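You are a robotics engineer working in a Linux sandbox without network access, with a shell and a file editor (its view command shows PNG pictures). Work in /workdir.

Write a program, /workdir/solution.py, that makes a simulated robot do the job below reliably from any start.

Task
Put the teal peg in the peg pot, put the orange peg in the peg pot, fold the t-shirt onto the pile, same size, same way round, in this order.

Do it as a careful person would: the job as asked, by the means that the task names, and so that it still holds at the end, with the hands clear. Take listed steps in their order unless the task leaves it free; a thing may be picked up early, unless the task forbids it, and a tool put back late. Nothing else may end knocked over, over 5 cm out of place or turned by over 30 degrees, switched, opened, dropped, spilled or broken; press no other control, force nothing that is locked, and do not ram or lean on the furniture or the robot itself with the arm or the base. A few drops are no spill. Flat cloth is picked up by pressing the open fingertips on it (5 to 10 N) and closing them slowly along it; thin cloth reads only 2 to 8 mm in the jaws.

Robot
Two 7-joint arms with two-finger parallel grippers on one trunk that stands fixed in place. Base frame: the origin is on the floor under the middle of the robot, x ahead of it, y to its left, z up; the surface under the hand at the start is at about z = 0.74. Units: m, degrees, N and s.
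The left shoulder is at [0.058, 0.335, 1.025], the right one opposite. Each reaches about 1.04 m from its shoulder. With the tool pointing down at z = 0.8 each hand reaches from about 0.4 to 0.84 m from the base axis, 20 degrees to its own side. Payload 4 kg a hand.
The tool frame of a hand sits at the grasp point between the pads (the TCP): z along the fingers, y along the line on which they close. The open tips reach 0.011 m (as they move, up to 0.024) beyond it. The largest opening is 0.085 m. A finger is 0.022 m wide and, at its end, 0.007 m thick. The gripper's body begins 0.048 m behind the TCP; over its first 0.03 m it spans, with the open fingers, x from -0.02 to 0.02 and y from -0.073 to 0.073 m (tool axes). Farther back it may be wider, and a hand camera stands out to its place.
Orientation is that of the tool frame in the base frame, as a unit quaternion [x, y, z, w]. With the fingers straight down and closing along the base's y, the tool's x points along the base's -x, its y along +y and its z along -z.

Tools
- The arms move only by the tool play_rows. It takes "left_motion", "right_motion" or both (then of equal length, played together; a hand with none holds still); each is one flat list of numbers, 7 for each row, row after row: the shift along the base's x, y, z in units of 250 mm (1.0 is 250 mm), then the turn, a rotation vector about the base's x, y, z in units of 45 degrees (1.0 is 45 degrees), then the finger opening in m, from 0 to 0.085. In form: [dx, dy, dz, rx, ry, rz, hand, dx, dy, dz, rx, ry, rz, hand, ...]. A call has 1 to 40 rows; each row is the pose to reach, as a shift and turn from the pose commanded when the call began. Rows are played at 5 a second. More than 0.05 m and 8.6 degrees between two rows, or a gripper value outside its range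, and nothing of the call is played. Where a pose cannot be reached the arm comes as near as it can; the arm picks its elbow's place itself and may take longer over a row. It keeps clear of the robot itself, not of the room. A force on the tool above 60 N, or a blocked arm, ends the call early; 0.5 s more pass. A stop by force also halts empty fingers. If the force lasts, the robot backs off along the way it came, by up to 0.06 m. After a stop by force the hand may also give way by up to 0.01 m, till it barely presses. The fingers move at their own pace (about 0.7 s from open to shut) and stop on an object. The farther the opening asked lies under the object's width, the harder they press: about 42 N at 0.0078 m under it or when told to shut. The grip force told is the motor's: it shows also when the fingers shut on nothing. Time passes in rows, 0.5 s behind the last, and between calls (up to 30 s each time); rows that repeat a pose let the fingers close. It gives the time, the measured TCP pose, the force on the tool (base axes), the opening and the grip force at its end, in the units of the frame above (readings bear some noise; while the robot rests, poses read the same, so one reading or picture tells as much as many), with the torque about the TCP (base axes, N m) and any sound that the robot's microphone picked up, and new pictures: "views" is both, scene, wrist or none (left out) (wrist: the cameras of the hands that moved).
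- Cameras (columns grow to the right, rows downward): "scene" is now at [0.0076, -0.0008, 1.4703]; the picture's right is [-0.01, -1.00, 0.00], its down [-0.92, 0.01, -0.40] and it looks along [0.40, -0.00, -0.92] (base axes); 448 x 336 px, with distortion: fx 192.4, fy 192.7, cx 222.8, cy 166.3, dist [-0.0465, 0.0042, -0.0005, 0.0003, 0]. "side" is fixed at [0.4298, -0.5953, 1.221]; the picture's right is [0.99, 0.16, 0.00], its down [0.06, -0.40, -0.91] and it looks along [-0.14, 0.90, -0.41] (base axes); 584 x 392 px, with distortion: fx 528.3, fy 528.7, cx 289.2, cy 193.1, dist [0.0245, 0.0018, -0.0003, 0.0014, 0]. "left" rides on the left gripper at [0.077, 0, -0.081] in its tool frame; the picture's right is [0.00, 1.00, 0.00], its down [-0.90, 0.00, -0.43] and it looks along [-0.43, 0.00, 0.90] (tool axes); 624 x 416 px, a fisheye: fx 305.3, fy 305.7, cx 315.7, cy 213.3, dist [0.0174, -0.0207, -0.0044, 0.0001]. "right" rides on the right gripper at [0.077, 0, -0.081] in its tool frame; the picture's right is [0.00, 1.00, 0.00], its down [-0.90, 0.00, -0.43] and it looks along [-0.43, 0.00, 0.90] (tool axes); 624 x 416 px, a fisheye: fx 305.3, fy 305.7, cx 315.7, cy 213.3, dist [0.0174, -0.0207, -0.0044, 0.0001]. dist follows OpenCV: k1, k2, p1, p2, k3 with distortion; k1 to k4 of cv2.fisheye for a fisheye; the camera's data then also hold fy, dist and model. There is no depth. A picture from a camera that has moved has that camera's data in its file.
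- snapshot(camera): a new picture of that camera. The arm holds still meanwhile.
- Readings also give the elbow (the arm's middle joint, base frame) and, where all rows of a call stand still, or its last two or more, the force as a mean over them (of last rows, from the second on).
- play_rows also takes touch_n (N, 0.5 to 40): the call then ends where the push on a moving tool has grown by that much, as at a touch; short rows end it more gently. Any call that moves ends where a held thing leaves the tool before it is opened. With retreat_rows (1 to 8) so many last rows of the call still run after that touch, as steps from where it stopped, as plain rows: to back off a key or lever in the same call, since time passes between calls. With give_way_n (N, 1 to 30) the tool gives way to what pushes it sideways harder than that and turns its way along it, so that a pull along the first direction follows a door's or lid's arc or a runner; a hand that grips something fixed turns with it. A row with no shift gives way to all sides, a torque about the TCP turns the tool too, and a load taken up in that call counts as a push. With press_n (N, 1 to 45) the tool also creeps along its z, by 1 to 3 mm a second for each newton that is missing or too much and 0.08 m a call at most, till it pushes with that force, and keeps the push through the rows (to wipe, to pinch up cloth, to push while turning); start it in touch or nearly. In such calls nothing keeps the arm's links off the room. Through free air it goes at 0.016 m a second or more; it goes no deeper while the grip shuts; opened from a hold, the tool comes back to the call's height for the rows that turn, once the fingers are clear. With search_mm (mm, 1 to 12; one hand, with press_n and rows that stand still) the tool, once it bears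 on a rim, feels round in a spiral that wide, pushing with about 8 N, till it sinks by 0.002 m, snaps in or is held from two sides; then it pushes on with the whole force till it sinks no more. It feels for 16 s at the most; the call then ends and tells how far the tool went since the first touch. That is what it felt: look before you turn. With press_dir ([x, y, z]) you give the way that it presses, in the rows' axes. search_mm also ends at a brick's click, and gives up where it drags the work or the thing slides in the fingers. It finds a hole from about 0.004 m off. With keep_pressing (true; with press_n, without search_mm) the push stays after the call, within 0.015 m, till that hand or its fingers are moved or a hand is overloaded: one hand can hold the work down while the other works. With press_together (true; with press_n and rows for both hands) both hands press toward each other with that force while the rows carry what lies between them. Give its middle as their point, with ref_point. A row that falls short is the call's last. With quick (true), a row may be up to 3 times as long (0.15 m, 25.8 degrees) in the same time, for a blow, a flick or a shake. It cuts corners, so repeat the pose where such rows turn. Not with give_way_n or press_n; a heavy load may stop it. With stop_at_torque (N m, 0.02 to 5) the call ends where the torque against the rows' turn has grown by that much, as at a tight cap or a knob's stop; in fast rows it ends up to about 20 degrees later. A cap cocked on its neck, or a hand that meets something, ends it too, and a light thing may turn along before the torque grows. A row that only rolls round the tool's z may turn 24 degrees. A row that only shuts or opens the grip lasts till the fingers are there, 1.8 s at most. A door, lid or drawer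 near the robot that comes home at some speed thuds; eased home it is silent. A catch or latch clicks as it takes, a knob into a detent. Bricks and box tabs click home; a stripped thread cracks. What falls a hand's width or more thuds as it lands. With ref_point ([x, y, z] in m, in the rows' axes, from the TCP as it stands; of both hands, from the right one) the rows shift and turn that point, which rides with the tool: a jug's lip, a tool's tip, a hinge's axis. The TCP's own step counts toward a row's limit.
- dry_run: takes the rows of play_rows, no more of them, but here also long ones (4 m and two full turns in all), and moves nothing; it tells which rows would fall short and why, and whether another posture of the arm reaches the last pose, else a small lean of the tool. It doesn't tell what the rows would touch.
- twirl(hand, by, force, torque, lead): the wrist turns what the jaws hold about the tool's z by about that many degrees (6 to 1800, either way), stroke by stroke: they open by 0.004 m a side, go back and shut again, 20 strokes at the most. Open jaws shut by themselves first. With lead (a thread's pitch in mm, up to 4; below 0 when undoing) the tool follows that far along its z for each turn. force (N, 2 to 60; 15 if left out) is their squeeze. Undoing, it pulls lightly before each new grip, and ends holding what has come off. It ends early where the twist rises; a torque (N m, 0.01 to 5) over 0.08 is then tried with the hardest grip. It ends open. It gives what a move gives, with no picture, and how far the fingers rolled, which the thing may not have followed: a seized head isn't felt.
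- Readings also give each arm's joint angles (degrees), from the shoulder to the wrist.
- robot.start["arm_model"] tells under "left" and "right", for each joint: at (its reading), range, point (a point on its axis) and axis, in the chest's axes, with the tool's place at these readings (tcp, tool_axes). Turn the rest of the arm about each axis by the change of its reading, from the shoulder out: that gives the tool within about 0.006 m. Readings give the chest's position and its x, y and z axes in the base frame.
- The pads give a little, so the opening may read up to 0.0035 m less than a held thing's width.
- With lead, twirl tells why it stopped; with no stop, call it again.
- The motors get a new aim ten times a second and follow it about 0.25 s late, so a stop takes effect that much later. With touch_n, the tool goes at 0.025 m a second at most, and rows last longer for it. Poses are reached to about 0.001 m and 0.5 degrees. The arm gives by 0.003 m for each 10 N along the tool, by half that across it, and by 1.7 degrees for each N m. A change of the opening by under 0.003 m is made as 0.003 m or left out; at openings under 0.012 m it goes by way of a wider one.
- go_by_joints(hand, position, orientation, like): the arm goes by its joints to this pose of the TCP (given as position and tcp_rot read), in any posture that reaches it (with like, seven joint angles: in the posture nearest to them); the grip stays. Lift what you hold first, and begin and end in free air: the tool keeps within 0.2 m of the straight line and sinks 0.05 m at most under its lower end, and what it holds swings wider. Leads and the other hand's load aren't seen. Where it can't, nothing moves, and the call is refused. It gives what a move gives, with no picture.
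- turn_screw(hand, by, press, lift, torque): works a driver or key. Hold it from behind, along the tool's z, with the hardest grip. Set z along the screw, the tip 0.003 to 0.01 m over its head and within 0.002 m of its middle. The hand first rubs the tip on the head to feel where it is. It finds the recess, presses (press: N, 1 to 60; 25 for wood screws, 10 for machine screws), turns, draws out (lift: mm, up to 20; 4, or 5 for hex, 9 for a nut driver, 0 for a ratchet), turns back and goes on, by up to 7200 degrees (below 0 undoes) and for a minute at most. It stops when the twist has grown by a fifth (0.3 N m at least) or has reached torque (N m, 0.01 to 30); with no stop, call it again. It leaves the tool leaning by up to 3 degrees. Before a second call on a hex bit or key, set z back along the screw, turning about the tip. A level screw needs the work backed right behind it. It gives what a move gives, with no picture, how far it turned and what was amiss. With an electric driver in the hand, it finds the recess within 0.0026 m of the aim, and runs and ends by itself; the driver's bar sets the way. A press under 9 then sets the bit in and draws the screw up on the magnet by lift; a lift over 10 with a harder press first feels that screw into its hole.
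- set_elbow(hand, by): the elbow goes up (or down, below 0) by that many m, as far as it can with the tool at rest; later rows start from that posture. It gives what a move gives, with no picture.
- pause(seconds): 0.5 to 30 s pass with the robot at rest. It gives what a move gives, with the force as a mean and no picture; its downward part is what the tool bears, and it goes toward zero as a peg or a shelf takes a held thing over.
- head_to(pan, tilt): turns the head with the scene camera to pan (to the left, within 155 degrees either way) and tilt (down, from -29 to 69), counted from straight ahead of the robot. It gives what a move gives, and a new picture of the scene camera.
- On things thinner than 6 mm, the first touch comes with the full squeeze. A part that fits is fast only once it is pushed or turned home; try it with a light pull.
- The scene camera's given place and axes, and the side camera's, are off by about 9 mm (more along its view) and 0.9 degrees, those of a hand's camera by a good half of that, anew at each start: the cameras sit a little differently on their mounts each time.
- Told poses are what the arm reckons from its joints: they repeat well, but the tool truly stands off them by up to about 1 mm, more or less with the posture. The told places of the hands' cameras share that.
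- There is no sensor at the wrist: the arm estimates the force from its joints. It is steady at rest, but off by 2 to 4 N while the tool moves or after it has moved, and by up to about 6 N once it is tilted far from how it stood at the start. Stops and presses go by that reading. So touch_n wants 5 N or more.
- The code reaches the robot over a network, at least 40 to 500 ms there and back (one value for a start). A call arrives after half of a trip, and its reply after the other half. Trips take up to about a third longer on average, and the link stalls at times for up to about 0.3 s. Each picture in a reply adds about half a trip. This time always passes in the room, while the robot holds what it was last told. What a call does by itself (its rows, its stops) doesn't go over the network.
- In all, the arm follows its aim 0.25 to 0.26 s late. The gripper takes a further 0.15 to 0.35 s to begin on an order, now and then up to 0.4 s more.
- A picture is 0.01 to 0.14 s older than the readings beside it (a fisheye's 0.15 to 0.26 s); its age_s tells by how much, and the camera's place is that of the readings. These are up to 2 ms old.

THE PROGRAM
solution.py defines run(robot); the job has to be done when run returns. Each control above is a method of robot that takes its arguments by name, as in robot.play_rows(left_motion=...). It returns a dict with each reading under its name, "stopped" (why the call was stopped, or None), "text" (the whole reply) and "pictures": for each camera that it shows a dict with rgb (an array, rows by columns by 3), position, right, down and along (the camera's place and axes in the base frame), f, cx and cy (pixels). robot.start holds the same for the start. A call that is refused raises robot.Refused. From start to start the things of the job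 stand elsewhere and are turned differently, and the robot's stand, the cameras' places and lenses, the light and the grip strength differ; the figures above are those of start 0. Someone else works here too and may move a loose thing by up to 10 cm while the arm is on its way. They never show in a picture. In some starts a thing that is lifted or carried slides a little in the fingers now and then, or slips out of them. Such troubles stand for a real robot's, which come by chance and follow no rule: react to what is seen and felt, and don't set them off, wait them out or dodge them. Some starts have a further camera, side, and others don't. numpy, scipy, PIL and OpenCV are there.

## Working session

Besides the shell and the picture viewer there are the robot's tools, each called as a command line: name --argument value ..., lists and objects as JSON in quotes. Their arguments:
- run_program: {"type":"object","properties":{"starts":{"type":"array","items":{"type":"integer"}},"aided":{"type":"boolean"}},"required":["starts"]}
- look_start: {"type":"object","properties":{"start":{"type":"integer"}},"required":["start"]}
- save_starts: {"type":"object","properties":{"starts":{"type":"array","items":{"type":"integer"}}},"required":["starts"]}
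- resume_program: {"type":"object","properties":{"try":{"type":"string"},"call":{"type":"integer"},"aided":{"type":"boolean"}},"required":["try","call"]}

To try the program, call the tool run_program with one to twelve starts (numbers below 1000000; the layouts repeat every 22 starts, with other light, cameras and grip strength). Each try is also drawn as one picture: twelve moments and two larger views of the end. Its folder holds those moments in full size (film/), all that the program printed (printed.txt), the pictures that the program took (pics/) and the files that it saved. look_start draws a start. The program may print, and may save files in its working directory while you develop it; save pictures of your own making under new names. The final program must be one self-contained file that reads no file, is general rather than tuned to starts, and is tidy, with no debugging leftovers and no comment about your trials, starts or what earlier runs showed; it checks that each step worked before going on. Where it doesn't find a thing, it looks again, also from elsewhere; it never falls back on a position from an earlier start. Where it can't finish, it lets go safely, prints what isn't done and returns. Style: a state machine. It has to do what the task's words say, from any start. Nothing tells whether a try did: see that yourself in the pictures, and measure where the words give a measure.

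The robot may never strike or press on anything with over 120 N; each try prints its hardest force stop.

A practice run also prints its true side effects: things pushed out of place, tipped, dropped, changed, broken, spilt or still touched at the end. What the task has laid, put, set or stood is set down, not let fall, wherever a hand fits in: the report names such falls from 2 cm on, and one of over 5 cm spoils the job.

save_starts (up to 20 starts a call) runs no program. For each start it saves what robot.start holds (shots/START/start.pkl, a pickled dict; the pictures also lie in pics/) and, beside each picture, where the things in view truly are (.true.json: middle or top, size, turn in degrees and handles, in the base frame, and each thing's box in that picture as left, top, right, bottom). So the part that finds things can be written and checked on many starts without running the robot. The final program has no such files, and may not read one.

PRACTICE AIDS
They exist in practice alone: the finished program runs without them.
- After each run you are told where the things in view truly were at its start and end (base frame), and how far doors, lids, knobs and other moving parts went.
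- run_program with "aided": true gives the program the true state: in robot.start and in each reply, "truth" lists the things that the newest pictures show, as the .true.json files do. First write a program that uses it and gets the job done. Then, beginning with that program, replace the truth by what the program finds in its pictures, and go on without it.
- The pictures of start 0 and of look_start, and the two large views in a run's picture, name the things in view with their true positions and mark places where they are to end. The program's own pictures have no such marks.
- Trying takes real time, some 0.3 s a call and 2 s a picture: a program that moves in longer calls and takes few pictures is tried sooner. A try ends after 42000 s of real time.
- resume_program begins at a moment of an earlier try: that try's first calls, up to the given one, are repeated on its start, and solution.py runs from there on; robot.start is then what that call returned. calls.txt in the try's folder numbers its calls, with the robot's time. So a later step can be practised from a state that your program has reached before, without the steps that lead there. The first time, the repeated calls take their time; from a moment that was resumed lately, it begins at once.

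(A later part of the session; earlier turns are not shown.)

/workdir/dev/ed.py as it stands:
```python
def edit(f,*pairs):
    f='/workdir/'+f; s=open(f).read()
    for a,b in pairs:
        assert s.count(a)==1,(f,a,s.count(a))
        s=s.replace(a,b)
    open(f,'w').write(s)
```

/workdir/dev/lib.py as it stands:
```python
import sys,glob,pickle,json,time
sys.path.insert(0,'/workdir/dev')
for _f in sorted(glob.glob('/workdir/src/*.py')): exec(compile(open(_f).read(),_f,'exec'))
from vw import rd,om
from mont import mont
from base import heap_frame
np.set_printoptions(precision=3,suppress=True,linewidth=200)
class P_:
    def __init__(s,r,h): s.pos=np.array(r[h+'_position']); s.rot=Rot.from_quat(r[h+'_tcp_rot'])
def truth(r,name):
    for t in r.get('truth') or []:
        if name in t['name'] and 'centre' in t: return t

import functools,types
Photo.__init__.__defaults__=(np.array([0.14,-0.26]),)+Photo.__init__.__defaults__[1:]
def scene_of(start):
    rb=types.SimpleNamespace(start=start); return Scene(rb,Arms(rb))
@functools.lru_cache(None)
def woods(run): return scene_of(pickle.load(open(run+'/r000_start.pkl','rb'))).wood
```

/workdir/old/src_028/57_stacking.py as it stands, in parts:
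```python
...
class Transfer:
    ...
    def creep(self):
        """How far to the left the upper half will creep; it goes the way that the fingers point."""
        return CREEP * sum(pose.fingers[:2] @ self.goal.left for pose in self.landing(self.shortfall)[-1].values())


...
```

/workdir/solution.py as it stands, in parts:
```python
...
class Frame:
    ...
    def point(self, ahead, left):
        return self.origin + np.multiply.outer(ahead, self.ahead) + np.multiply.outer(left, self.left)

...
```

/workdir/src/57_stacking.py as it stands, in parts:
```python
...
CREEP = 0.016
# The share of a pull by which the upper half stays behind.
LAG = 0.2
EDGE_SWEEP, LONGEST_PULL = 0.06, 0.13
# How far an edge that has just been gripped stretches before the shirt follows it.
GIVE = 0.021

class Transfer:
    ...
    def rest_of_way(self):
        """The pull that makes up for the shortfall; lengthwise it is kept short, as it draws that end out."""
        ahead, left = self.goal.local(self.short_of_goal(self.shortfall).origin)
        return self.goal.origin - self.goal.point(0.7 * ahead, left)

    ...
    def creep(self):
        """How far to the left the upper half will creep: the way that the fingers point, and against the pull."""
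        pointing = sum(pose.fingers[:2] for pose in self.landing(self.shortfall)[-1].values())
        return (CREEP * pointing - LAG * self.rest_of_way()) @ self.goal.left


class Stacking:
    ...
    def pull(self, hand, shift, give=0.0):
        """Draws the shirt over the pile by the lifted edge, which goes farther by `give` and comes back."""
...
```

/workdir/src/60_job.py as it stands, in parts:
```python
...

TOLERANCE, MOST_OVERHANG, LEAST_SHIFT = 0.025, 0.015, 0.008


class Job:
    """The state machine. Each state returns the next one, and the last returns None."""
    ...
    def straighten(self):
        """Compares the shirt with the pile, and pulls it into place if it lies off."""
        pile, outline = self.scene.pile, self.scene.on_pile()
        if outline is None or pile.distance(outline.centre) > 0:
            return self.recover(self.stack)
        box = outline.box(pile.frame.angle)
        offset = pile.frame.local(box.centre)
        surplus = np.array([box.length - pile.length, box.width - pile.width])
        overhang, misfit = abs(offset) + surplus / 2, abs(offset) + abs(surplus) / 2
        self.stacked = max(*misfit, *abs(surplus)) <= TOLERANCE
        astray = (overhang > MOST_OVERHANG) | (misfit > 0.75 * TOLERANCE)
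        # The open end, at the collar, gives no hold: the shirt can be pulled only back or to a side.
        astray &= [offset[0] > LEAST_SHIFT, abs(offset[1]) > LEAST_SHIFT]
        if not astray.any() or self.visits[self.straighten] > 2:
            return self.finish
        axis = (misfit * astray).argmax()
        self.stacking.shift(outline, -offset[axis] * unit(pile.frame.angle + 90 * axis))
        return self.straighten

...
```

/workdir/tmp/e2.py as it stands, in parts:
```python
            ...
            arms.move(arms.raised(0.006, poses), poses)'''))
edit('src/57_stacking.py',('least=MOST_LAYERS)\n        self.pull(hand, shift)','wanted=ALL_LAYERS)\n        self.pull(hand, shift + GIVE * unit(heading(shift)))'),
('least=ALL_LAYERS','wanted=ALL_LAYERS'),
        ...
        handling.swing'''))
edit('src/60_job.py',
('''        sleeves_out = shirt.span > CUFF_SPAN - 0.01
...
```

View /workdir/tmp/a.png

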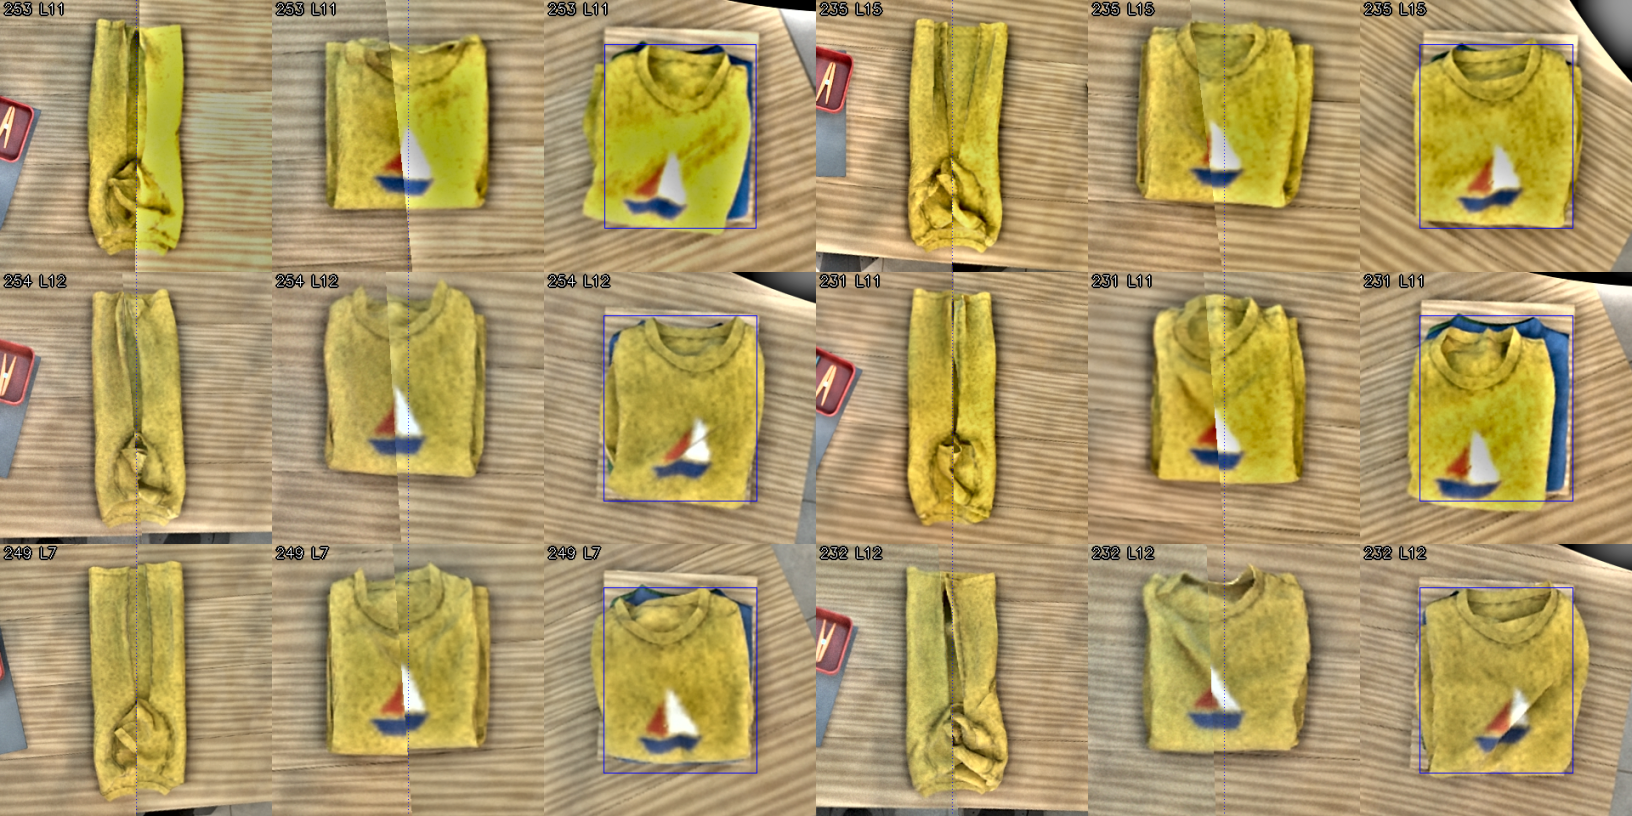

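```bash
cd /workdir && python - <<'E'
import sys; sys.path.insert(0,'dev')
from ed import edit
edit('src/57_stacking.py',
("""# The share of a pull by which the upper half stays behind.
LAG = 0.2
""",""),
("GIVE = 0.021","GIVE = 0.014"),
('''        """How far to the left the upper half will creep: the way that the fingers point, and against the pull."""''',
 '''        """How far to the left the upper half will creep; it goes the way that the fingers point."""'''),
("""        return (CREEP * pointing - LAG * self.rest_of_way()) @ self.goal.left
""","""        return CREEP * pointing @ self.goal.left
"""))
edit('src/60_job.py',
("""TOLERANCE, MOST_OVERHANG, LEAST_SHIFT = 0.025, 0.015, 0.008
""","""TOLERANCE, MOST_OVERHANG, LEAST_SHIFT = 0.025, 0.015, 0.008
# How much farther the pile's round edges reach than they show from above.
PILE_BULGE = 0.003
"""),
("""        overhang, misfit = abs(offset) + surplus / 2, abs(offset) + abs(surplus) / 2
""","""        overhang, misfit = abs(offset) + surplus / 2 - PILE_BULGE, abs(offset) + abs(surplus) / 2
"""))
E
cat src/*.py > solution.py; cat src/*.py | awk 'length>120'; diff solution.py old/solution_033.py; OFF="(0,-.028)" python dev/fake2.py "[0,2,11,12,15,17,20,21]" 2>&1 | cut -c1-160; cmp <(cat src/*.py) solution.py && cp solution.py old/solution_034.py && cp -r src old/src_034
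```

```text
1251a1252,1253
> # The share of a pull by which the upper half stays behind.
> LAG = 0.2
1254c1256
< GIVE = 0.014
---
> GIVE = 0.021
1320c1322
<         """How far to the left the upper half will creep; it goes the way that the fingers point."""
---
>         """How far to the left the upper half will creep: the way that the fingers point, and against the pull."""
1322c1324
<         return CREEP * pointing @ self.goal.left
---
>         return (CREEP * pointing - LAG * self.rest_of_way()) @ self.goal.left
1382,1383d1383
< # How much farther the pile's round edges reach than they show from above.
< PILE_BULGE = 0.003
1544c1544
<         overhang, misfit = abs(offset) + surplus / 2 - PILE_BULGE, abs(offset) + abs(surplus) / 2
---
>         overhang, misfit = abs(offset) + surplus / 2, abs(offset) + abs(surplus) / 2
0 stage 8 t 290 awake 92 calls 105 pics 27  | creep 0.0 short 0.0 skew 20
2 stage 8 t 289 awake 92 calls 105 pics 27  | creep -1.7 short 0.0 skew 20
11 stage 9 t 306 awake 99 calls 109 pics 27  | creep -3.6 short 0.044 skew 30
12 stage 9 t 303 awake 100 calls 106 pics 27  | creep -8.2 short 0.072 skew 30
15 stage 9 t 304 awake 99 calls 108 pics 27  | creep -11.7 short 0.02 skew 20
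17 stage 8 t 299 awake 92 calls 105 pics 27  | creep -9.0 short 0.0 skew 20
20 stage 8 t 291 awake 93 calls 104 pics 27  | creep -3.0 short 0.0 skew 30
21 stage 8 t 298 awake 93 calls 104 pics 27  | creep -0.1 short 0.0 skew 20
```

run_program --starts '[257,258,259,260,261,262,263,264,265,266,275,276]'

```text
start 257: the program ran to its end; ended at 401 s after 121 calls; force stops 0; side effects: none; picture: runs/034_start257/film.png
truly, at the start (base frame, m): teal peg middle [0.536, -0.003, 0.752], turned 127.0 degrees; peg pot top [0.654, 0.086, 0.75], turned -100.0 degrees; orange peg middle [0.557, 0.093, 0.754], turned -91.0 degrees; yellow t-shirt middle [0.609, -0.232, 0.775], its own corners (two of the hem, then the upper outer ends) [[0.566, -0.248, 0.743], [0.607, -0.245, 0.741], [0.67, -0.292, 0.741], [0.566, -0.137, 0.741]], the middle of its top edge [0.658, -0.206, 0.746], 21% lying open; peg mat middle [0.594, 0.096, 0.743], turned -85.0 degrees; peg pot middle [0.654, 0.086, 0.766], turned -100.0 degrees
truly, at the end (base frame, m): teal peg middle [0.657, 0.107, 0.758], turned 171.0 degrees; peg pot top [0.654, 0.086, 0.75], turned -100.0 degrees; orange peg middle [0.65, 0.068, 0.758], turned -12.0 degrees; yellow t-shirt middle [0.614, -0.59, 0.807], its own corners (two of the hem, then the upper outer ends) [[0.685, -0.513, 0.792], [0.703, -0.613, 0.792], [0.62, -0.624, 0.798], [0.637, -0.607, 0.812]], the middle of its top edge [0.703, -0.533, 0.798], 25% lying open; folded blue t-shirt middle [0.623, -0.58, 0.78], turned -62.0 degrees; folded green t-shirt middle [0.629, -0.576, 0.759], turned -64.0 degrees; clothes board middle [0.625, -0.574, 0.744], turned -63.0 degrees

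start 258: the program ran to its end; ended at 314 s after 100 calls; force stops 0; side effects: none; picture: runs/034_start258/film.png
truly, at the start (base frame, m): teal peg middle [0.513, 0.11, 0.754], turned -179.0 degrees; peg pot top [0.682, 0.12, 0.75], turned -79.0 degrees; orange peg middle [0.508, 0.267, 0.748], turned 13.0 degrees; yellow t-shirt middle [0.505, -0.068, 0.775], its own corners (two of the hem, then the upper outer ends) [[0.46, -0.059, 0.743], [0.497, -0.078, 0.741], [0.526, -0.151, 0.741], [0.52, 0.035, 0.741]], the middle of its top edge [0.561, -0.072, 0.746], 20% lying open; folded blue t-shirt middle [0.601, -0.503, 0.78], turned -88.0 degrees; folded green t-shirt middle [0.611, -0.499, 0.759], turned -91.0 degrees; clothes board middle [0.606, -0.499, 0.744], turned -90.0 degrees; peg mat middle [0.629, 0.141, 0.743], turned -86.0 degrees; peg pot middle [0.682, 0.12, 0.766], turned -79.0 degrees
truly, at the end (base frame, m): teal peg middle [0.681, 0.138, 0.758], turned -167.0 degrees; peg pot top [0.682, 0.12, 0.75], turned -79.0 degrees; orange peg middle [0.687, 0.099, 0.758], turned 9.0 degrees; yellow t-shirt middle [0.589, -0.508, 0.805], its own corners (two of the hem, then the upper outer ends) [[0.669, -0.477, 0.795], [0.677, -0.521, 0.797], [0.578, -0.501, 0.8], [0.611, -0.533, 0.804]], the middle of its top edge [0.705, -0.507, 0.792], 25% lying open; folded blue t-shirt middle [0.601, -0.503, 0.78], turned -88.0 degrees; folded green t-shirt middle [0.611, -0.499, 0.759], turned -91.0 degrees; clothes board middle [0.606, -0.499, 0.744], turned -90.0 degrees

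start 259: the program ran to its end; ended at 322 s after 102 calls; force stops 0; side effects: none; picture: runs/034_start259/film.png
truly, at the start (base frame, m): teal peg middle [0.53, 0.059, 0.752], turned -96.0 degrees; peg pot top [0.71, 0.115, 0.75], turned -103.0 degrees; orange peg middle [0.623, 0.146, 0.754], turned 54.0 degrees; yellow t-shirt middle [0.582, -0.125, 0.775], its own corners (two of the hem, then the upper outer ends) [[0.536, -0.116, 0.743], [0.573, -0.135, 0.741], [0.602, -0.208, 0.741], [0.595, -0.022, 0.741]], the middle of its top edge [0.637, -0.129, 0.746], 21% lying open; peg mat middle [0.646, 0.129, 0.743], turned -103.0 degrees; peg pot middle [0.71, 0.115, 0.766], turned -103.0 degrees
truly, at the end (base frame, m): teal peg middle [0.719, 0.135, 0.758], turned -13.0 degrees; peg pot top [0.71, 0.115, 0.75], turned -103.0 degrees; orange peg middle [0.706, 0.096, 0.758], turned -10.0 degrees; yellow t-shirt middle [0.669, -0.559, 0.805], its own corners (two of the hem, then the upper outer ends) [[0.738, -0.493, 0.801], [0.783, -0.567, 0.792], [0.641, -0.521, 0.799], [0.684, -0.576, 0.806]], the middle of its top edge [0.777, -0.522, 0.792], 26% lying open; folded blue t-shirt middle [0.681, -0.555, 0.78], turned -71.0 degrees

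start 260: the program ran to its end; ended at 374 s after 116 calls; force stops 0; side effects: none; picture: runs/034_start260/film.png
truly, at the start (base frame, m): teal peg middle [0.412, 0.047, 0.751], turned 37.0 degrees; peg pot top [0.308, 0.103, 0.748], turned 166.0 degrees; orange peg middle [0.474, 0.105, 0.754], turned -25.0 degrees; yellow t-shirt middle [0.477, -0.161, 0.775], its own corners (two of the hem, then the upper outer ends) [[0.431, -0.165, 0.743], [0.472, -0.173, 0.741], [0.52, -0.235, 0.741], [0.462, -0.058, 0.741]], the middle of its top edge [0.531, -0.149, 0.746], 21% lying open; peg mat middle [0.473, 0.132, 0.743], turned -106.0 degrees; peg pot middle [0.307, 0.103, 0.764], turned 166.0 degrees; folded blue t-shirt middle [0.42, -0.558, 0.78], turned -101.0 degrees; folded green t-shirt middle [0.43, -0.559, 0.759], turned -104.0 degrees; clothes board middle [0.426, -0.554, 0.744], turned -103.0 degrees
truly, at the end (base frame, m): teal peg middle [0.291, 0.109, 0.755], turned -102.0 degrees; peg pot top [0.308, 0.103, 0.748], turned 166.0 degrees; orange peg middle [0.329, 0.097, 0.758], turned -101.0 degrees; yellow t-shirt middle [0.419, -0.551, 0.806], its own corners (two of the hem, then the upper outer ends) [[0.52, -0.539, 0.806], [0.505, -0.588, 0.801], [0.402, -0.58, 0.801], [0.393, -0.565, 0.817]], the middle of its top edge [0.529, -0.564, 0.799], 25% lying open; folded blue t-shirt middle [0.42, -0.558, 0.78], turned -101.0 degrees; folded green t-shirt middle [0.43, -0.559, 0.759], turned -104.0 degrees; clothes board middle [0.426, -0.554, 0.744], turned -103.0 degrees

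start 261: the program ran to its end; ended at 303 s after 102 calls; force stops 0; side effects: none; picture: runs/034_start261/film.png
truly, at the start (base frame, m): teal peg middle [0.416, 0.132, 0.753], turned 41.0 degrees; peg pot top [0.587, 0.196, 0.75], turned 88.0 degrees; orange peg middle [0.311, 0.135, 0.748], turned -32.0 degrees; yellow t-shirt middle [0.455, -0.217, 0.775], its own corners (two of the hem, then the upper outer ends) [[0.412, -0.233, 0.743], [0.453, -0.23, 0.741], [0.517, -0.276, 0.741], [0.412, -0.122, 0.741]], the middle of its top edge [0.504, -0.191, 0.747], 20% lying open; peg mat middle [0.526, 0.213, 0.743], turned -88.0 degrees; peg pot middle [0.587, 0.196, 0.766], turned 88.0 degrees
truly, at the end (base frame, m): teal peg middle [0.591, 0.214, 0.758], turned -5.0 degrees; peg pot top [0.587, 0.196, 0.75], turned 88.0 degrees; orange peg middle [0.586, 0.175, 0.758], turned -4.0 degrees; yellow t-shirt middle [0.564, -0.547, 0.806], its own corners (two of the hem, then the upper outer ends) [[0.658, -0.549, 0.804], [0.64, -0.601, 0.801], [0.561, -0.556, 0.795], [0.55, -0.543, 0.81]], the middle of its top edge [0.67, -0.559, 0.794], 24% lying open; folded blue t-shirt middle [0.569, -0.55, 0.78], turned -107.0 degrees; folded green t-shirt middle [0.579, -0.549, 0.759], turned -110.0 degrees; clothes board middle [0.576, -0.547, 0.744], turned -108.0 degrees

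start 262: the program ran to its end; ended at 355 s after 102 calls; force stops 0; side effects: none; picture: runs/034_start262/film.png
truly, at the start (base frame, m): teal peg middle [0.593, 0.146, 0.754], turned 137.0 degrees; peg pot top [0.725, 0.173, 0.75], turned -106.0 degrees; orange peg middle [0.455, 0.146, 0.748], turned -58.0 degrees; yellow t-shirt middle [0.626, -0.208, 0.775], its own corners (two of the hem, then the upper outer ends) [[0.581, -0.22, 0.743], [0.623, -0.221, 0.741], [0.682, -0.272, 0.741], [0.591, -0.109, 0.741]], the middle of its top edge [0.676, -0.186, 0.747], 20% lying open; peg mat middle [0.662, 0.191, 0.743], turned -106.0 degrees; peg pot middle [0.725, 0.173, 0.766], turned -106.0 degrees
truly, at the end (base frame, m): teal peg middle [0.735, 0.197, 0.758], turned 163.0 degrees; peg pot top [0.725, 0.173, 0.75], turned -106.0 degrees; orange peg middle [0.722, 0.154, 0.758], turned -17.0 degrees; yellow t-shirt middle [0.691, -0.512, 0.806], its own corners (two of the hem, then the upper outer ends) [[0.788, -0.519, 0.801], [0.761, -0.557, 0.804], [0.682, -0.522, 0.798], [0.692, -0.499, 0.809]], the middle of its top edge [0.798, -0.542, 0.801], 24% lying open; folded blue t-shirt middle [0.698, -0.53, 0.78], turned -106.0 degrees

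start 263: the program ran to its end; ended at 593 s after 192 calls; force stops 0; side effects: none; picture: runs/034_start263/film.png
truly, at the start (base frame, m): teal peg middle [0.519, 0.437, 0.748], turned -60.0 degrees; peg pot top [0.712, 0.61, 0.75], turned -83.0 degrees; orange peg middle [0.624, 0.519, 0.753], turned -47.0 degrees; yellow t-shirt middle [0.648, 0.234, 0.775], its own corners (two of the hem, then the upper outer ends) [[0.603, 0.224, 0.743], [0.644, 0.222, 0.741], [0.701, 0.167, 0.741], [0.618, 0.334, 0.741]], the middle of its top edge [0.7, 0.253, 0.746], 20% lying open; folded blue t-shirt middle [0.563, -0.138, 0.78], turned -61.0 degrees; folded green t-shirt middle [0.569, -0.133, 0.759], turned -64.0 degrees; clothes board middle [0.565, -0.131, 0.744], turned -62.0 degrees; peg mat middle [0.648, 0.602, 0.743], turned -83.0 degrees
truly, at the end (base frame, m): teal peg middle [0.705, 0.631, 0.758], turned -173.0 degrees; peg pot top [0.712, 0.611, 0.75], turned -83.0 degrees; orange peg middle [0.717, 0.594, 0.758], turned 7.0 degrees; yellow t-shirt middle [0.537, -0.127, 0.805], its own corners (two of the hem, then the upper outer ends) [[0.583, -0.036, 0.797], [0.62, -0.18, 0.792], [0.595, -0.231, 0.802], [0.506, -0.111, 0.807]], the middle of its top edge [0.604, -0.045, 0.792], 28% lying open; peg mat middle [0.648, 0.602, 0.743], turned -83.0 degrees
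Not done: the t-shirt isn't folded neatly on the pile

start 264: the program ran to its end; ended at 352 s after 120 calls; force stops 0; side effects: none; picture: runs/034_start264/film.png
truly, at the start (base frame, m): teal peg middle [0.343, 0.136, 0.748], turned -1.0 degrees; peg pot top [0.522, 0.25, 0.75], turned -118.0 degrees; orange peg middle [0.369, 0.228, 0.752], turned -71.0 degrees; yellow t-shirt middle [0.351, -0.04, 0.775], its own corners (two of the hem, then the upper outer ends) [[0.305, -0.037, 0.743], [0.344, -0.051, 0.741], [0.383, -0.119, 0.741], [0.351, 0.065, 0.741]], the middle of its top edge [0.406, -0.036, 0.746], 21% lying open; peg mat middle [0.465, 0.281, 0.743], turned -118.0 degrees; peg pot middle [0.522, 0.25, 0.766], turned -118.0 degrees
truly, at the end (base frame, m): teal peg middle [0.533, 0.268, 0.758], turned -29.0 degrees; peg pot top [0.522, 0.25, 0.75], turned -118.0 degrees; orange peg middle [0.512, 0.232, 0.758], turned -30.0 degrees; yellow t-shirt middle [0.37, -0.467, 0.805], its own corners (two of the hem, then the upper outer ends) [[0.444, -0.413, 0.801], [0.463, -0.451, 0.796], [0.375, -0.449, 0.806], [0.356, -0.455, 0.808]], the middle of its top edge [0.469, -0.432, 0.793], 25% lying open; folded blue t-shirt middle [0.377, -0.467, 0.78], turned -70.0 degrees; folded green t-shirt middle [0.386, -0.458, 0.759], turned -72.0 degrees; clothes board middle [0.38, -0.461, 0.744], turned -71.0 degrees; peg mat middle [0.465, 0.281, 0.743], turned -118.0 degrees; peg pot middle [0.522, 0.25, 0.766], turned -118.0 degrees

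start 265: the program ran to its end; ended at 325 s after 99 calls; force stops 0; side effects: none; picture: runs/034_start265/film.png
truly, at the start (base frame, m): teal peg middle [0.398, 0.088, 0.753], turned -152.0 degrees; peg pot top [0.575, 0.172, 0.75], turned -68.0 degrees; orange peg middle [0.375, 0.255, 0.748], turned 132.0 degrees; yellow t-shirt middle [0.469, -0.026, 0.775], its own corners (two of the hem, then the upper outer ends) [[0.425, -0.04, 0.743], [0.466, -0.039, 0.741], [0.527, -0.088, 0.741], [0.429, 0.069, 0.747]], the middle of its top edge [0.519, -0.002, 0.747], 21% lying open; peg pot middle [0.575, 0.172, 0.766], turned -68.0 degrees; peg mat middle [0.515, 0.148, 0.743], turned -68.0 degrees
truly, at the end (base frame, m): teal peg middle [0.57, 0.189, 0.758], turned -157.0 degrees; peg pot top [0.575, 0.171, 0.75], turned -68.0 degrees; orange peg middle [0.582, 0.151, 0.758], turned -158.0 degrees; yellow t-shirt middle [0.543, -0.476, 0.807], its own corners (two of the hem, then the upper outer ends) [[0.624, -0.443, 0.792], [0.635, -0.492, 0.798], [0.538, -0.458, 0.801], [0.542, -0.525, 0.812]], the middle of its top edge [0.638, -0.473, 0.792], 23% lying open; folded blue t-shirt middle [0.551, -0.474, 0.78], turned -91.0 degrees; folded green t-shirt middle [0.561, -0.472, 0.759], turned -93.0 degrees; clothes board middle [0.556, -0.47, 0.744], turned -92.0 degrees

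start 266: the program ran to its end; ended at 415 s after 121 calls; force stops 0; side effects: none; picture: runs/034_start266/film.png
truly, at the start (base frame, m): teal peg middle [0.346, 0.082, 0.748], turned 167.0 degrees; peg pot top [0.616, 0.165, 0.75], turned -85.0 degrees; orange peg middle [0.478, 0.106, 0.754], turned -52.0 degrees; yellow t-shirt middle [0.473, -0.146, 0.775], its own corners (two of the hem, then the upper outer ends) [[0.426, -0.145, 0.743], [0.466, -0.157, 0.741], [0.507, -0.224, 0.741], [0.468, -0.042, 0.741]], the middle of its top edge [0.527, -0.14, 0.746], 20% lying open; peg mat middle [0.552, 0.159, 0.743], turned -85.0 degrees; peg pot middle [0.616, 0.165, 0.766], turned -85.0 degrees
truly, at the end (base frame, m): teal peg middle [0.616, 0.19, 0.758], turned -178.0 degrees; peg pot top [0.617, 0.165, 0.75], turned -85.0 degrees; orange peg middle [0.624, 0.147, 0.758], turned 7.0 degrees; yellow t-shirt middle [0.494, -0.565, 0.806], its own corners (two of the hem, then the upper outer ends) [[0.584, -0.566, 0.801], [0.578, -0.625, 0.803], [0.47, -0.549, 0.795], [0.506, -0.563, 0.8]], the middle of its top edge [0.595, -0.605, 0.796], 24% lying open; folded blue t-shirt middle [0.499, -0.565, 0.78], turned -111.0 degrees; folded green t-shirt middle [0.508, -0.562, 0.759], turned -113.0 degrees; clothes board middle [0.505, -0.563, 0.744], turned -112.0 degrees

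start 275: the program ran to its end; ended at 350 s after 111 calls; force stops 0; side effects: none; picture: runs/034_start275/film.png
truly, at the start (base frame, m): teal peg middle [0.318, -0.009, 0.748], turned 2.0 degrees; peg pot top [0.572, 0.084, 0.75], turned -110.0 degrees; orange peg middle [0.447, 0.032, 0.752], turned -118.0 degrees; yellow t-shirt middle [0.503, -0.225, 0.775], its own corners (two of the hem, then the upper outer ends) [[0.458, -0.238, 0.743], [0.5, -0.238, 0.741], [0.559, -0.289, 0.741], [0.467, -0.127, 0.741]], the middle of its top edge [0.553, -0.202, 0.746], 21% lying open; peg pot middle [0.572, 0.084, 0.766], turned -110.0 degrees; peg mat middle [0.511, 0.106, 0.743], turned -110.0 degrees
truly, at the end (base frame, m): teal peg middle [0.577, 0.104, 0.758], turned -19.0 degrees; peg pot top [0.572, 0.084, 0.75], turned -110.0 degrees; orange peg middle [0.567, 0.065, 0.758], turned 160.0 degrees; yellow t-shirt middle [0.504, -0.657, 0.808], its own corners (two of the hem, then the upper outer ends) [[0.58, -0.633, 0.792], [0.571, -0.726, 0.793], [0.519, -0.622, 0.808], [0.497, -0.675, 0.815]], the middle of its top edge [0.598, -0.713, 0.792], 25% lying open; folded blue t-shirt middle [0.52, -0.663, 0.78], turned -115.0 degrees; folded green t-shirt middle [0.529, -0.658, 0.759], turned -117.0 degrees; clothes board middle [0.524, -0.666, 0.744], turned -116.0 degrees

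start 276: the program ran to its end; ended at 336 s after 105 calls; force stops 0; side effects: none; picture: runs/034_start276/film.png
truly, at the start (base frame, m): teal peg middle [0.521, 0.165, 0.751], turned 37.0 degrees; peg pot top [0.741, 0.161, 0.75], turned -107.0 degrees; orange peg middle [0.607, 0.12, 0.753], turned 81.0 degrees; yellow t-shirt middle [0.653, -0.033, 0.775], its own corners (two of the hem, then the upper outer ends) [[0.607, -0.036, 0.743], [0.648, -0.045, 0.741], [0.695, -0.108, 0.741], [0.639, 0.07, 0.741]], the middle of its top edge [0.707, -0.022, 0.746], 21% lying open; peg mat middle [0.679, 0.18, 0.743], turned -107.0 degrees
truly, at the end (base frame, m): teal peg middle [0.748, 0.185, 0.758], turned -17.0 degrees; peg pot top [0.741, 0.161, 0.75], turned -107.0 degrees; orange peg middle [0.735, 0.144, 0.758], turned -16.0 degrees; yellow t-shirt middle [0.758, -0.513, 0.806], its own corners (two of the hem, then the upper outer ends) [[0.84, -0.472, 0.792], [0.853, -0.534, 0.8], [0.733, -0.477, 0.803], [0.755, -0.497, 0.807]], the middle of its top edge [0.872, -0.492, 0.792], 25% lying open
```

```bash
cd /workdir && ls && cat src/*.py | cmp - solution.py && python dev/ev.py 034 "[257,258,259,260,261,262,263,264,265,266,275,276]" 4
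```

```text
dev
old
pics
runs
shots
solution.py
src
start0
tmp
257 looks 8 pile [217, 179] size [209, 198] overhang back/collar [-5, -3] right/left [12, 7] fill 0.78
258 looks 6 pile [219, 179] size [216, 195] overhang back/collar [0, -3] right/left [12, 4] fill 0.89
259 looks 6 pile [218, 180] size [223, 191] overhang back/collar [1, 5] right/left [6, 5] fill 0.86
260 looks 8 pile [217, 179] size [222, 187] overhang back/collar [-7, 12] right/left [-4, 11] fill 0.87
261 looks 6 pile [217, 180] size [216, 191] overhang back/collar [-6, 5] right/left [1, 10] fill 0.74
262 looks 6 pile [217, 180] size [217, 182] overhang back/collar [0, 1] right/left [-13, 15] fill 0.87
263 looks 13 pile [217, 180] size [201, 239] overhang back/collar [1, -18] right/left [17, 42] fill 0.72
263 looks 13 pile [217, 180] size [198, 243] overhang back/collar [0, -19] right/left [21, 42] fill 0.73
263 looks 13 pile [217, 180] size [197, 244] overhang back/collar [-1, -19] right/left [23, 41] fill 0.74
264 looks 8 pile [217, 179] size [223, 184] overhang back/collar [-1, 6] right/left [-2, 7] fill 0.86
265 looks 6 pile [218, 180] size [214, 185] overhang back/collar [0, -4] right/left [4, 2] fill 0.86
266 looks 8 pile [218, 179] size [223, 183] overhang back/collar [-7, 11] right/left [4, -1] fill 0.82
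275 looks 6 pile [217, 180] size [215, 194] overhang back/collar [7, -9] right/left [-14, 28] fill 0.83
275 looks 6 pile [217, 180] size [211, 203] overhang back/collar [0, -6] right/left [5, 17] fill 0.75
276 looks 6 pile [218, 179] size [225, 186] overhang back/collar [12, -5] right/left [-7, 14] fill 0.85
```

```bash
cd /workdir && cat dev/ev.py && cat dev/seq.py && wc -l src/*.py
```

```text
# evaluation from pics/ alone: ev.py BATCH [starts] cols [stages]
import sys,os; sys.path.insert(0,'/workdir/dev')
from lib import *
MOUNT=np.array([[0,1,0],[-.9028,0,-.4301],[-.4301,0,.9028]])
def pic(f):
    d=json.load(open(f[:-4]+'.json')); d['rgb']=cv2.imread(f)[...,::-1].copy(); return d
def pose_of(d):
    A=np.array([d['right'],d['down'],d['along']]); R=Rot.from_matrix(A.T@MOUNT); return types.SimpleNamespace(rot=R,pos=np.array(d['position'])-R.apply(CAMERA))
class Run:
    def __init__(s,b,n):
        s.dir=f'/workdir/runs/{b}_start{n}'; s.looks={}
        for f in sorted(glob.glob(s.dir+'/pics/*.png')):
            k,c=os.path.basename(f)[:-4].split('_')
            if c in HANDS: s.looks.setdefault(int(k),{})[c]=f
        P={h:pic(s.looks[0][h]) for h in HANDS}; u=np.mean([pose_of(P[h]).pos for h in HANDS],0)[:2]; g=level_grid(u+.15*unit(heading(u)),.28,45,TABLE)
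        s.wood={h:Photo(P[h]).wood_tint(g) for h in HANDS}; s.off={}
        for h in HANDS:
            c=[]
            for k in [k for k in s.looks if h in s.looks[k]][:6]:
                d=pic(s.looks[k][h]); c.append(mount_offset(d,pose_of(d),.085))
                if c[-1][1]>.3: break
            s.off[h]=max(c,key=lambda t:t[1])[0] if c else np.zeros(3)
    def photos(s,k):
        out=[]
        for h,f in s.looks[k].items():
            d=pic(f); p=pose_of(d); out.append(Photo(d,s.wood[h],s.off[h],p.pos+p.rot.apply([.011,0,tip_reach(.085)])))
        return out
def view(phs,fr,z,half,res):
    a,l=np.meshgrid(np.arange(half,-half,-res),np.arange(half,-half,-res),indexing='ij'); P3=np.dstack([fr.point(a,l),np.full_like(a,z)])
    im=np.zeros(a.shape+(3,),np.uint8); best=np.full(a.shape,9.)
    for ph in phs:
        uv=ph.project(P3).astype(np.float32); I=cv2.remap(np.ascontiguousarray(ph.data['rgb'][...,::-1]),uv[...,0],uv[...,1],cv2.INTER_CUBIC)
        d=np.linalg.norm(P3[...,:2]-ph.position[:2],axis=-1)+3*~ph.shows(ph.clear,P3); k=d<best; im[k]=I[k]; best[k]=d[k]
    return im,lambda q:np.round(np.stack([half-np.asarray(q)[...,1],half-np.asarray(q)[...,0]],-1)/res).astype(np.int32)
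ANY=Box(Frame(np.zeros(2),0),9,9); mm=lambda v:np.round(np.array(v)*1000).astype(int).tolist()
if __name__=='__main__':
  ims=[];lab=[]; mode=sys.argv[4] if len(sys.argv)>4 else 'end'
  for n in eval(sys.argv[2]):
    R=Run(sys.argv[1],n); two=[k for k in R.looks if k and len(R.looks[k])==2]
    if mode!='end':
        for k in (two if mode=='all' else [two[i] for i in eval(mode)]):
            phs=R.photos(k); c=np.mean([p.ground([[p.data['cx'],p.data['cy']*.6]],TABLE)[0] for p in phs],0); o=find_shirt(phs,c,CLOTH); c=o.centre if o else c
            ims.append(view(phs,Frame(c,0),.746,.28,.00175)[0]); lab.append(f'{n} {k}')
        continue
    pile=None; ends=[]
    for k in [k for k in R.looks if k>two[-1] and 'right' in R.looks[k]]:
        phs=R.photos(k); o=pile and find_shirt(phs,pile.centre,PILE_TOP+.012)
        if o and pile.distance(o.centre)<0: ends.append((k,phs,o))
        else: pile=find_pile(phs[0],ANY) or pile
    if not ends: print(n,'not on the pile'); continue
    for k,phs,o in ends:
        b=o.box(pile.frame.angle); L=pile.frame.local(o.points); lo,hi=L.min(0),L.max(0); h=np.array([pile.length,pile.width])/2
        print(n,'looks',len(two),'pile',mm(2*h),'size',mm([b.length,b.width]),'overhang back/collar',mm([-lo[0]-h[0],hi[0]-h[0]]),'right/left',mm([-lo[1]-h[1],hi[1]-h[1]]),'fill',round(o.area/b.length/b.width,2))
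    im,px=view(phs,pile.frame,.803,.16,.001); cv2.polylines(im,[px(np.array([[1,1],[1,-1],[-1,-1],[-1,1]])*h)],True,(255,0,0),1); ims.append(im); lab.append(f'{n}')
  cv2.imwrite('/workdir/tmp/a.png',mont(ims,int(sys.argv[3]),lab))
# the last looks of runs, each in the lane's frame, plus the pile: seq.py "[('028',n),...]" [count]
import sys; sys.path.insert(0,'/workdir/dev')
from ev import *
from multiprocessing import Pool
CNT=int(sys.argv[2]) if len(sys.argv)>2 else 4
def enh(im):
    g=cv2.cvtColor(im,cv2.COLOR_BGR2LAB).astype(np.float32); L=g[...,0]; L[:]=np.clip(165+(L-cv2.GaussianBlur(L,(0,0),20))*1.7,0,255); return cv2.cvtColor(g.astype(np.uint8),cv2.COLOR_LAB2BGR)
def aim(phs):
    g=[p.ground([p.project(pose_of(p.data).pos+pose_of(p.data).rot.apply(CAMERA+.36*CLEAR_SIGHT))],CLOTH)[0] for p in sorted(phs,key=lambda p:-p.position[1])]
    return Frame(np.mean(g,0),heading(g[0]-g[1])-90)
def one(key):
    R=Run(*key); two=[k for k in R.looks if k and len(R.looks[k])==2]; row=[]
    for i,k in enumerate(two[-CNT:]):
        phs=R.photos(k); fr=aim(phs); last=k==two[-1]
        im,px=view(phs,fr,.76 if last else .746,.16 if last else .256,.001 if last else .0016)
        im=enh(im); im[::4,160]=(255,0,0); row.append(im)
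    pile=None; end=np.zeros((320,320,3),np.uint8)
    for k in [k for k in R.looks if k>two[-1] and 'right' in R.looks[k]]:
        phs=R.photos(k); o=pile and find_shirt(phs,pile.centre,PILE_TOP+.012)
        if o and pile.distance(o.centre)<0:
            end,px=view(phs,pile.frame,.803,.16,.001); end=enh(end); h=np.array([pile.length,pile.width])/2; cv2.polylines(end,[px(np.array([[1,1],[1,-1],[-1,-1],[-1,1]])*h)],True,(255,0,0),1); break
        pile=find_pile(phs[0],ANY) or pile
    return [r[:320,:320] for r in row]+[end[:320,:320]]
if __name__=='__main__':
    keys=eval(sys.argv[1])
    with Pool(2) as p: rows=p.map(one,keys)
    cv2.imwrite('/workdir/tmp/a.png',mont([im for r in rows for im in r],CNT+1,[f'{k[1]} L{k[1]%22}' for k,r in zip(keys,rows) for _ in r]))
   24 src/00_head.py
  260 src/10_motion.py
  225 src/20_vision.py
  194 src/30_things.py
  190 src/40_scene.py
  192 src/50_handling.py
  154 src/55_folding.py
  137 src/57_stacking.py
  200 src/60_job.py
 1576 total
```

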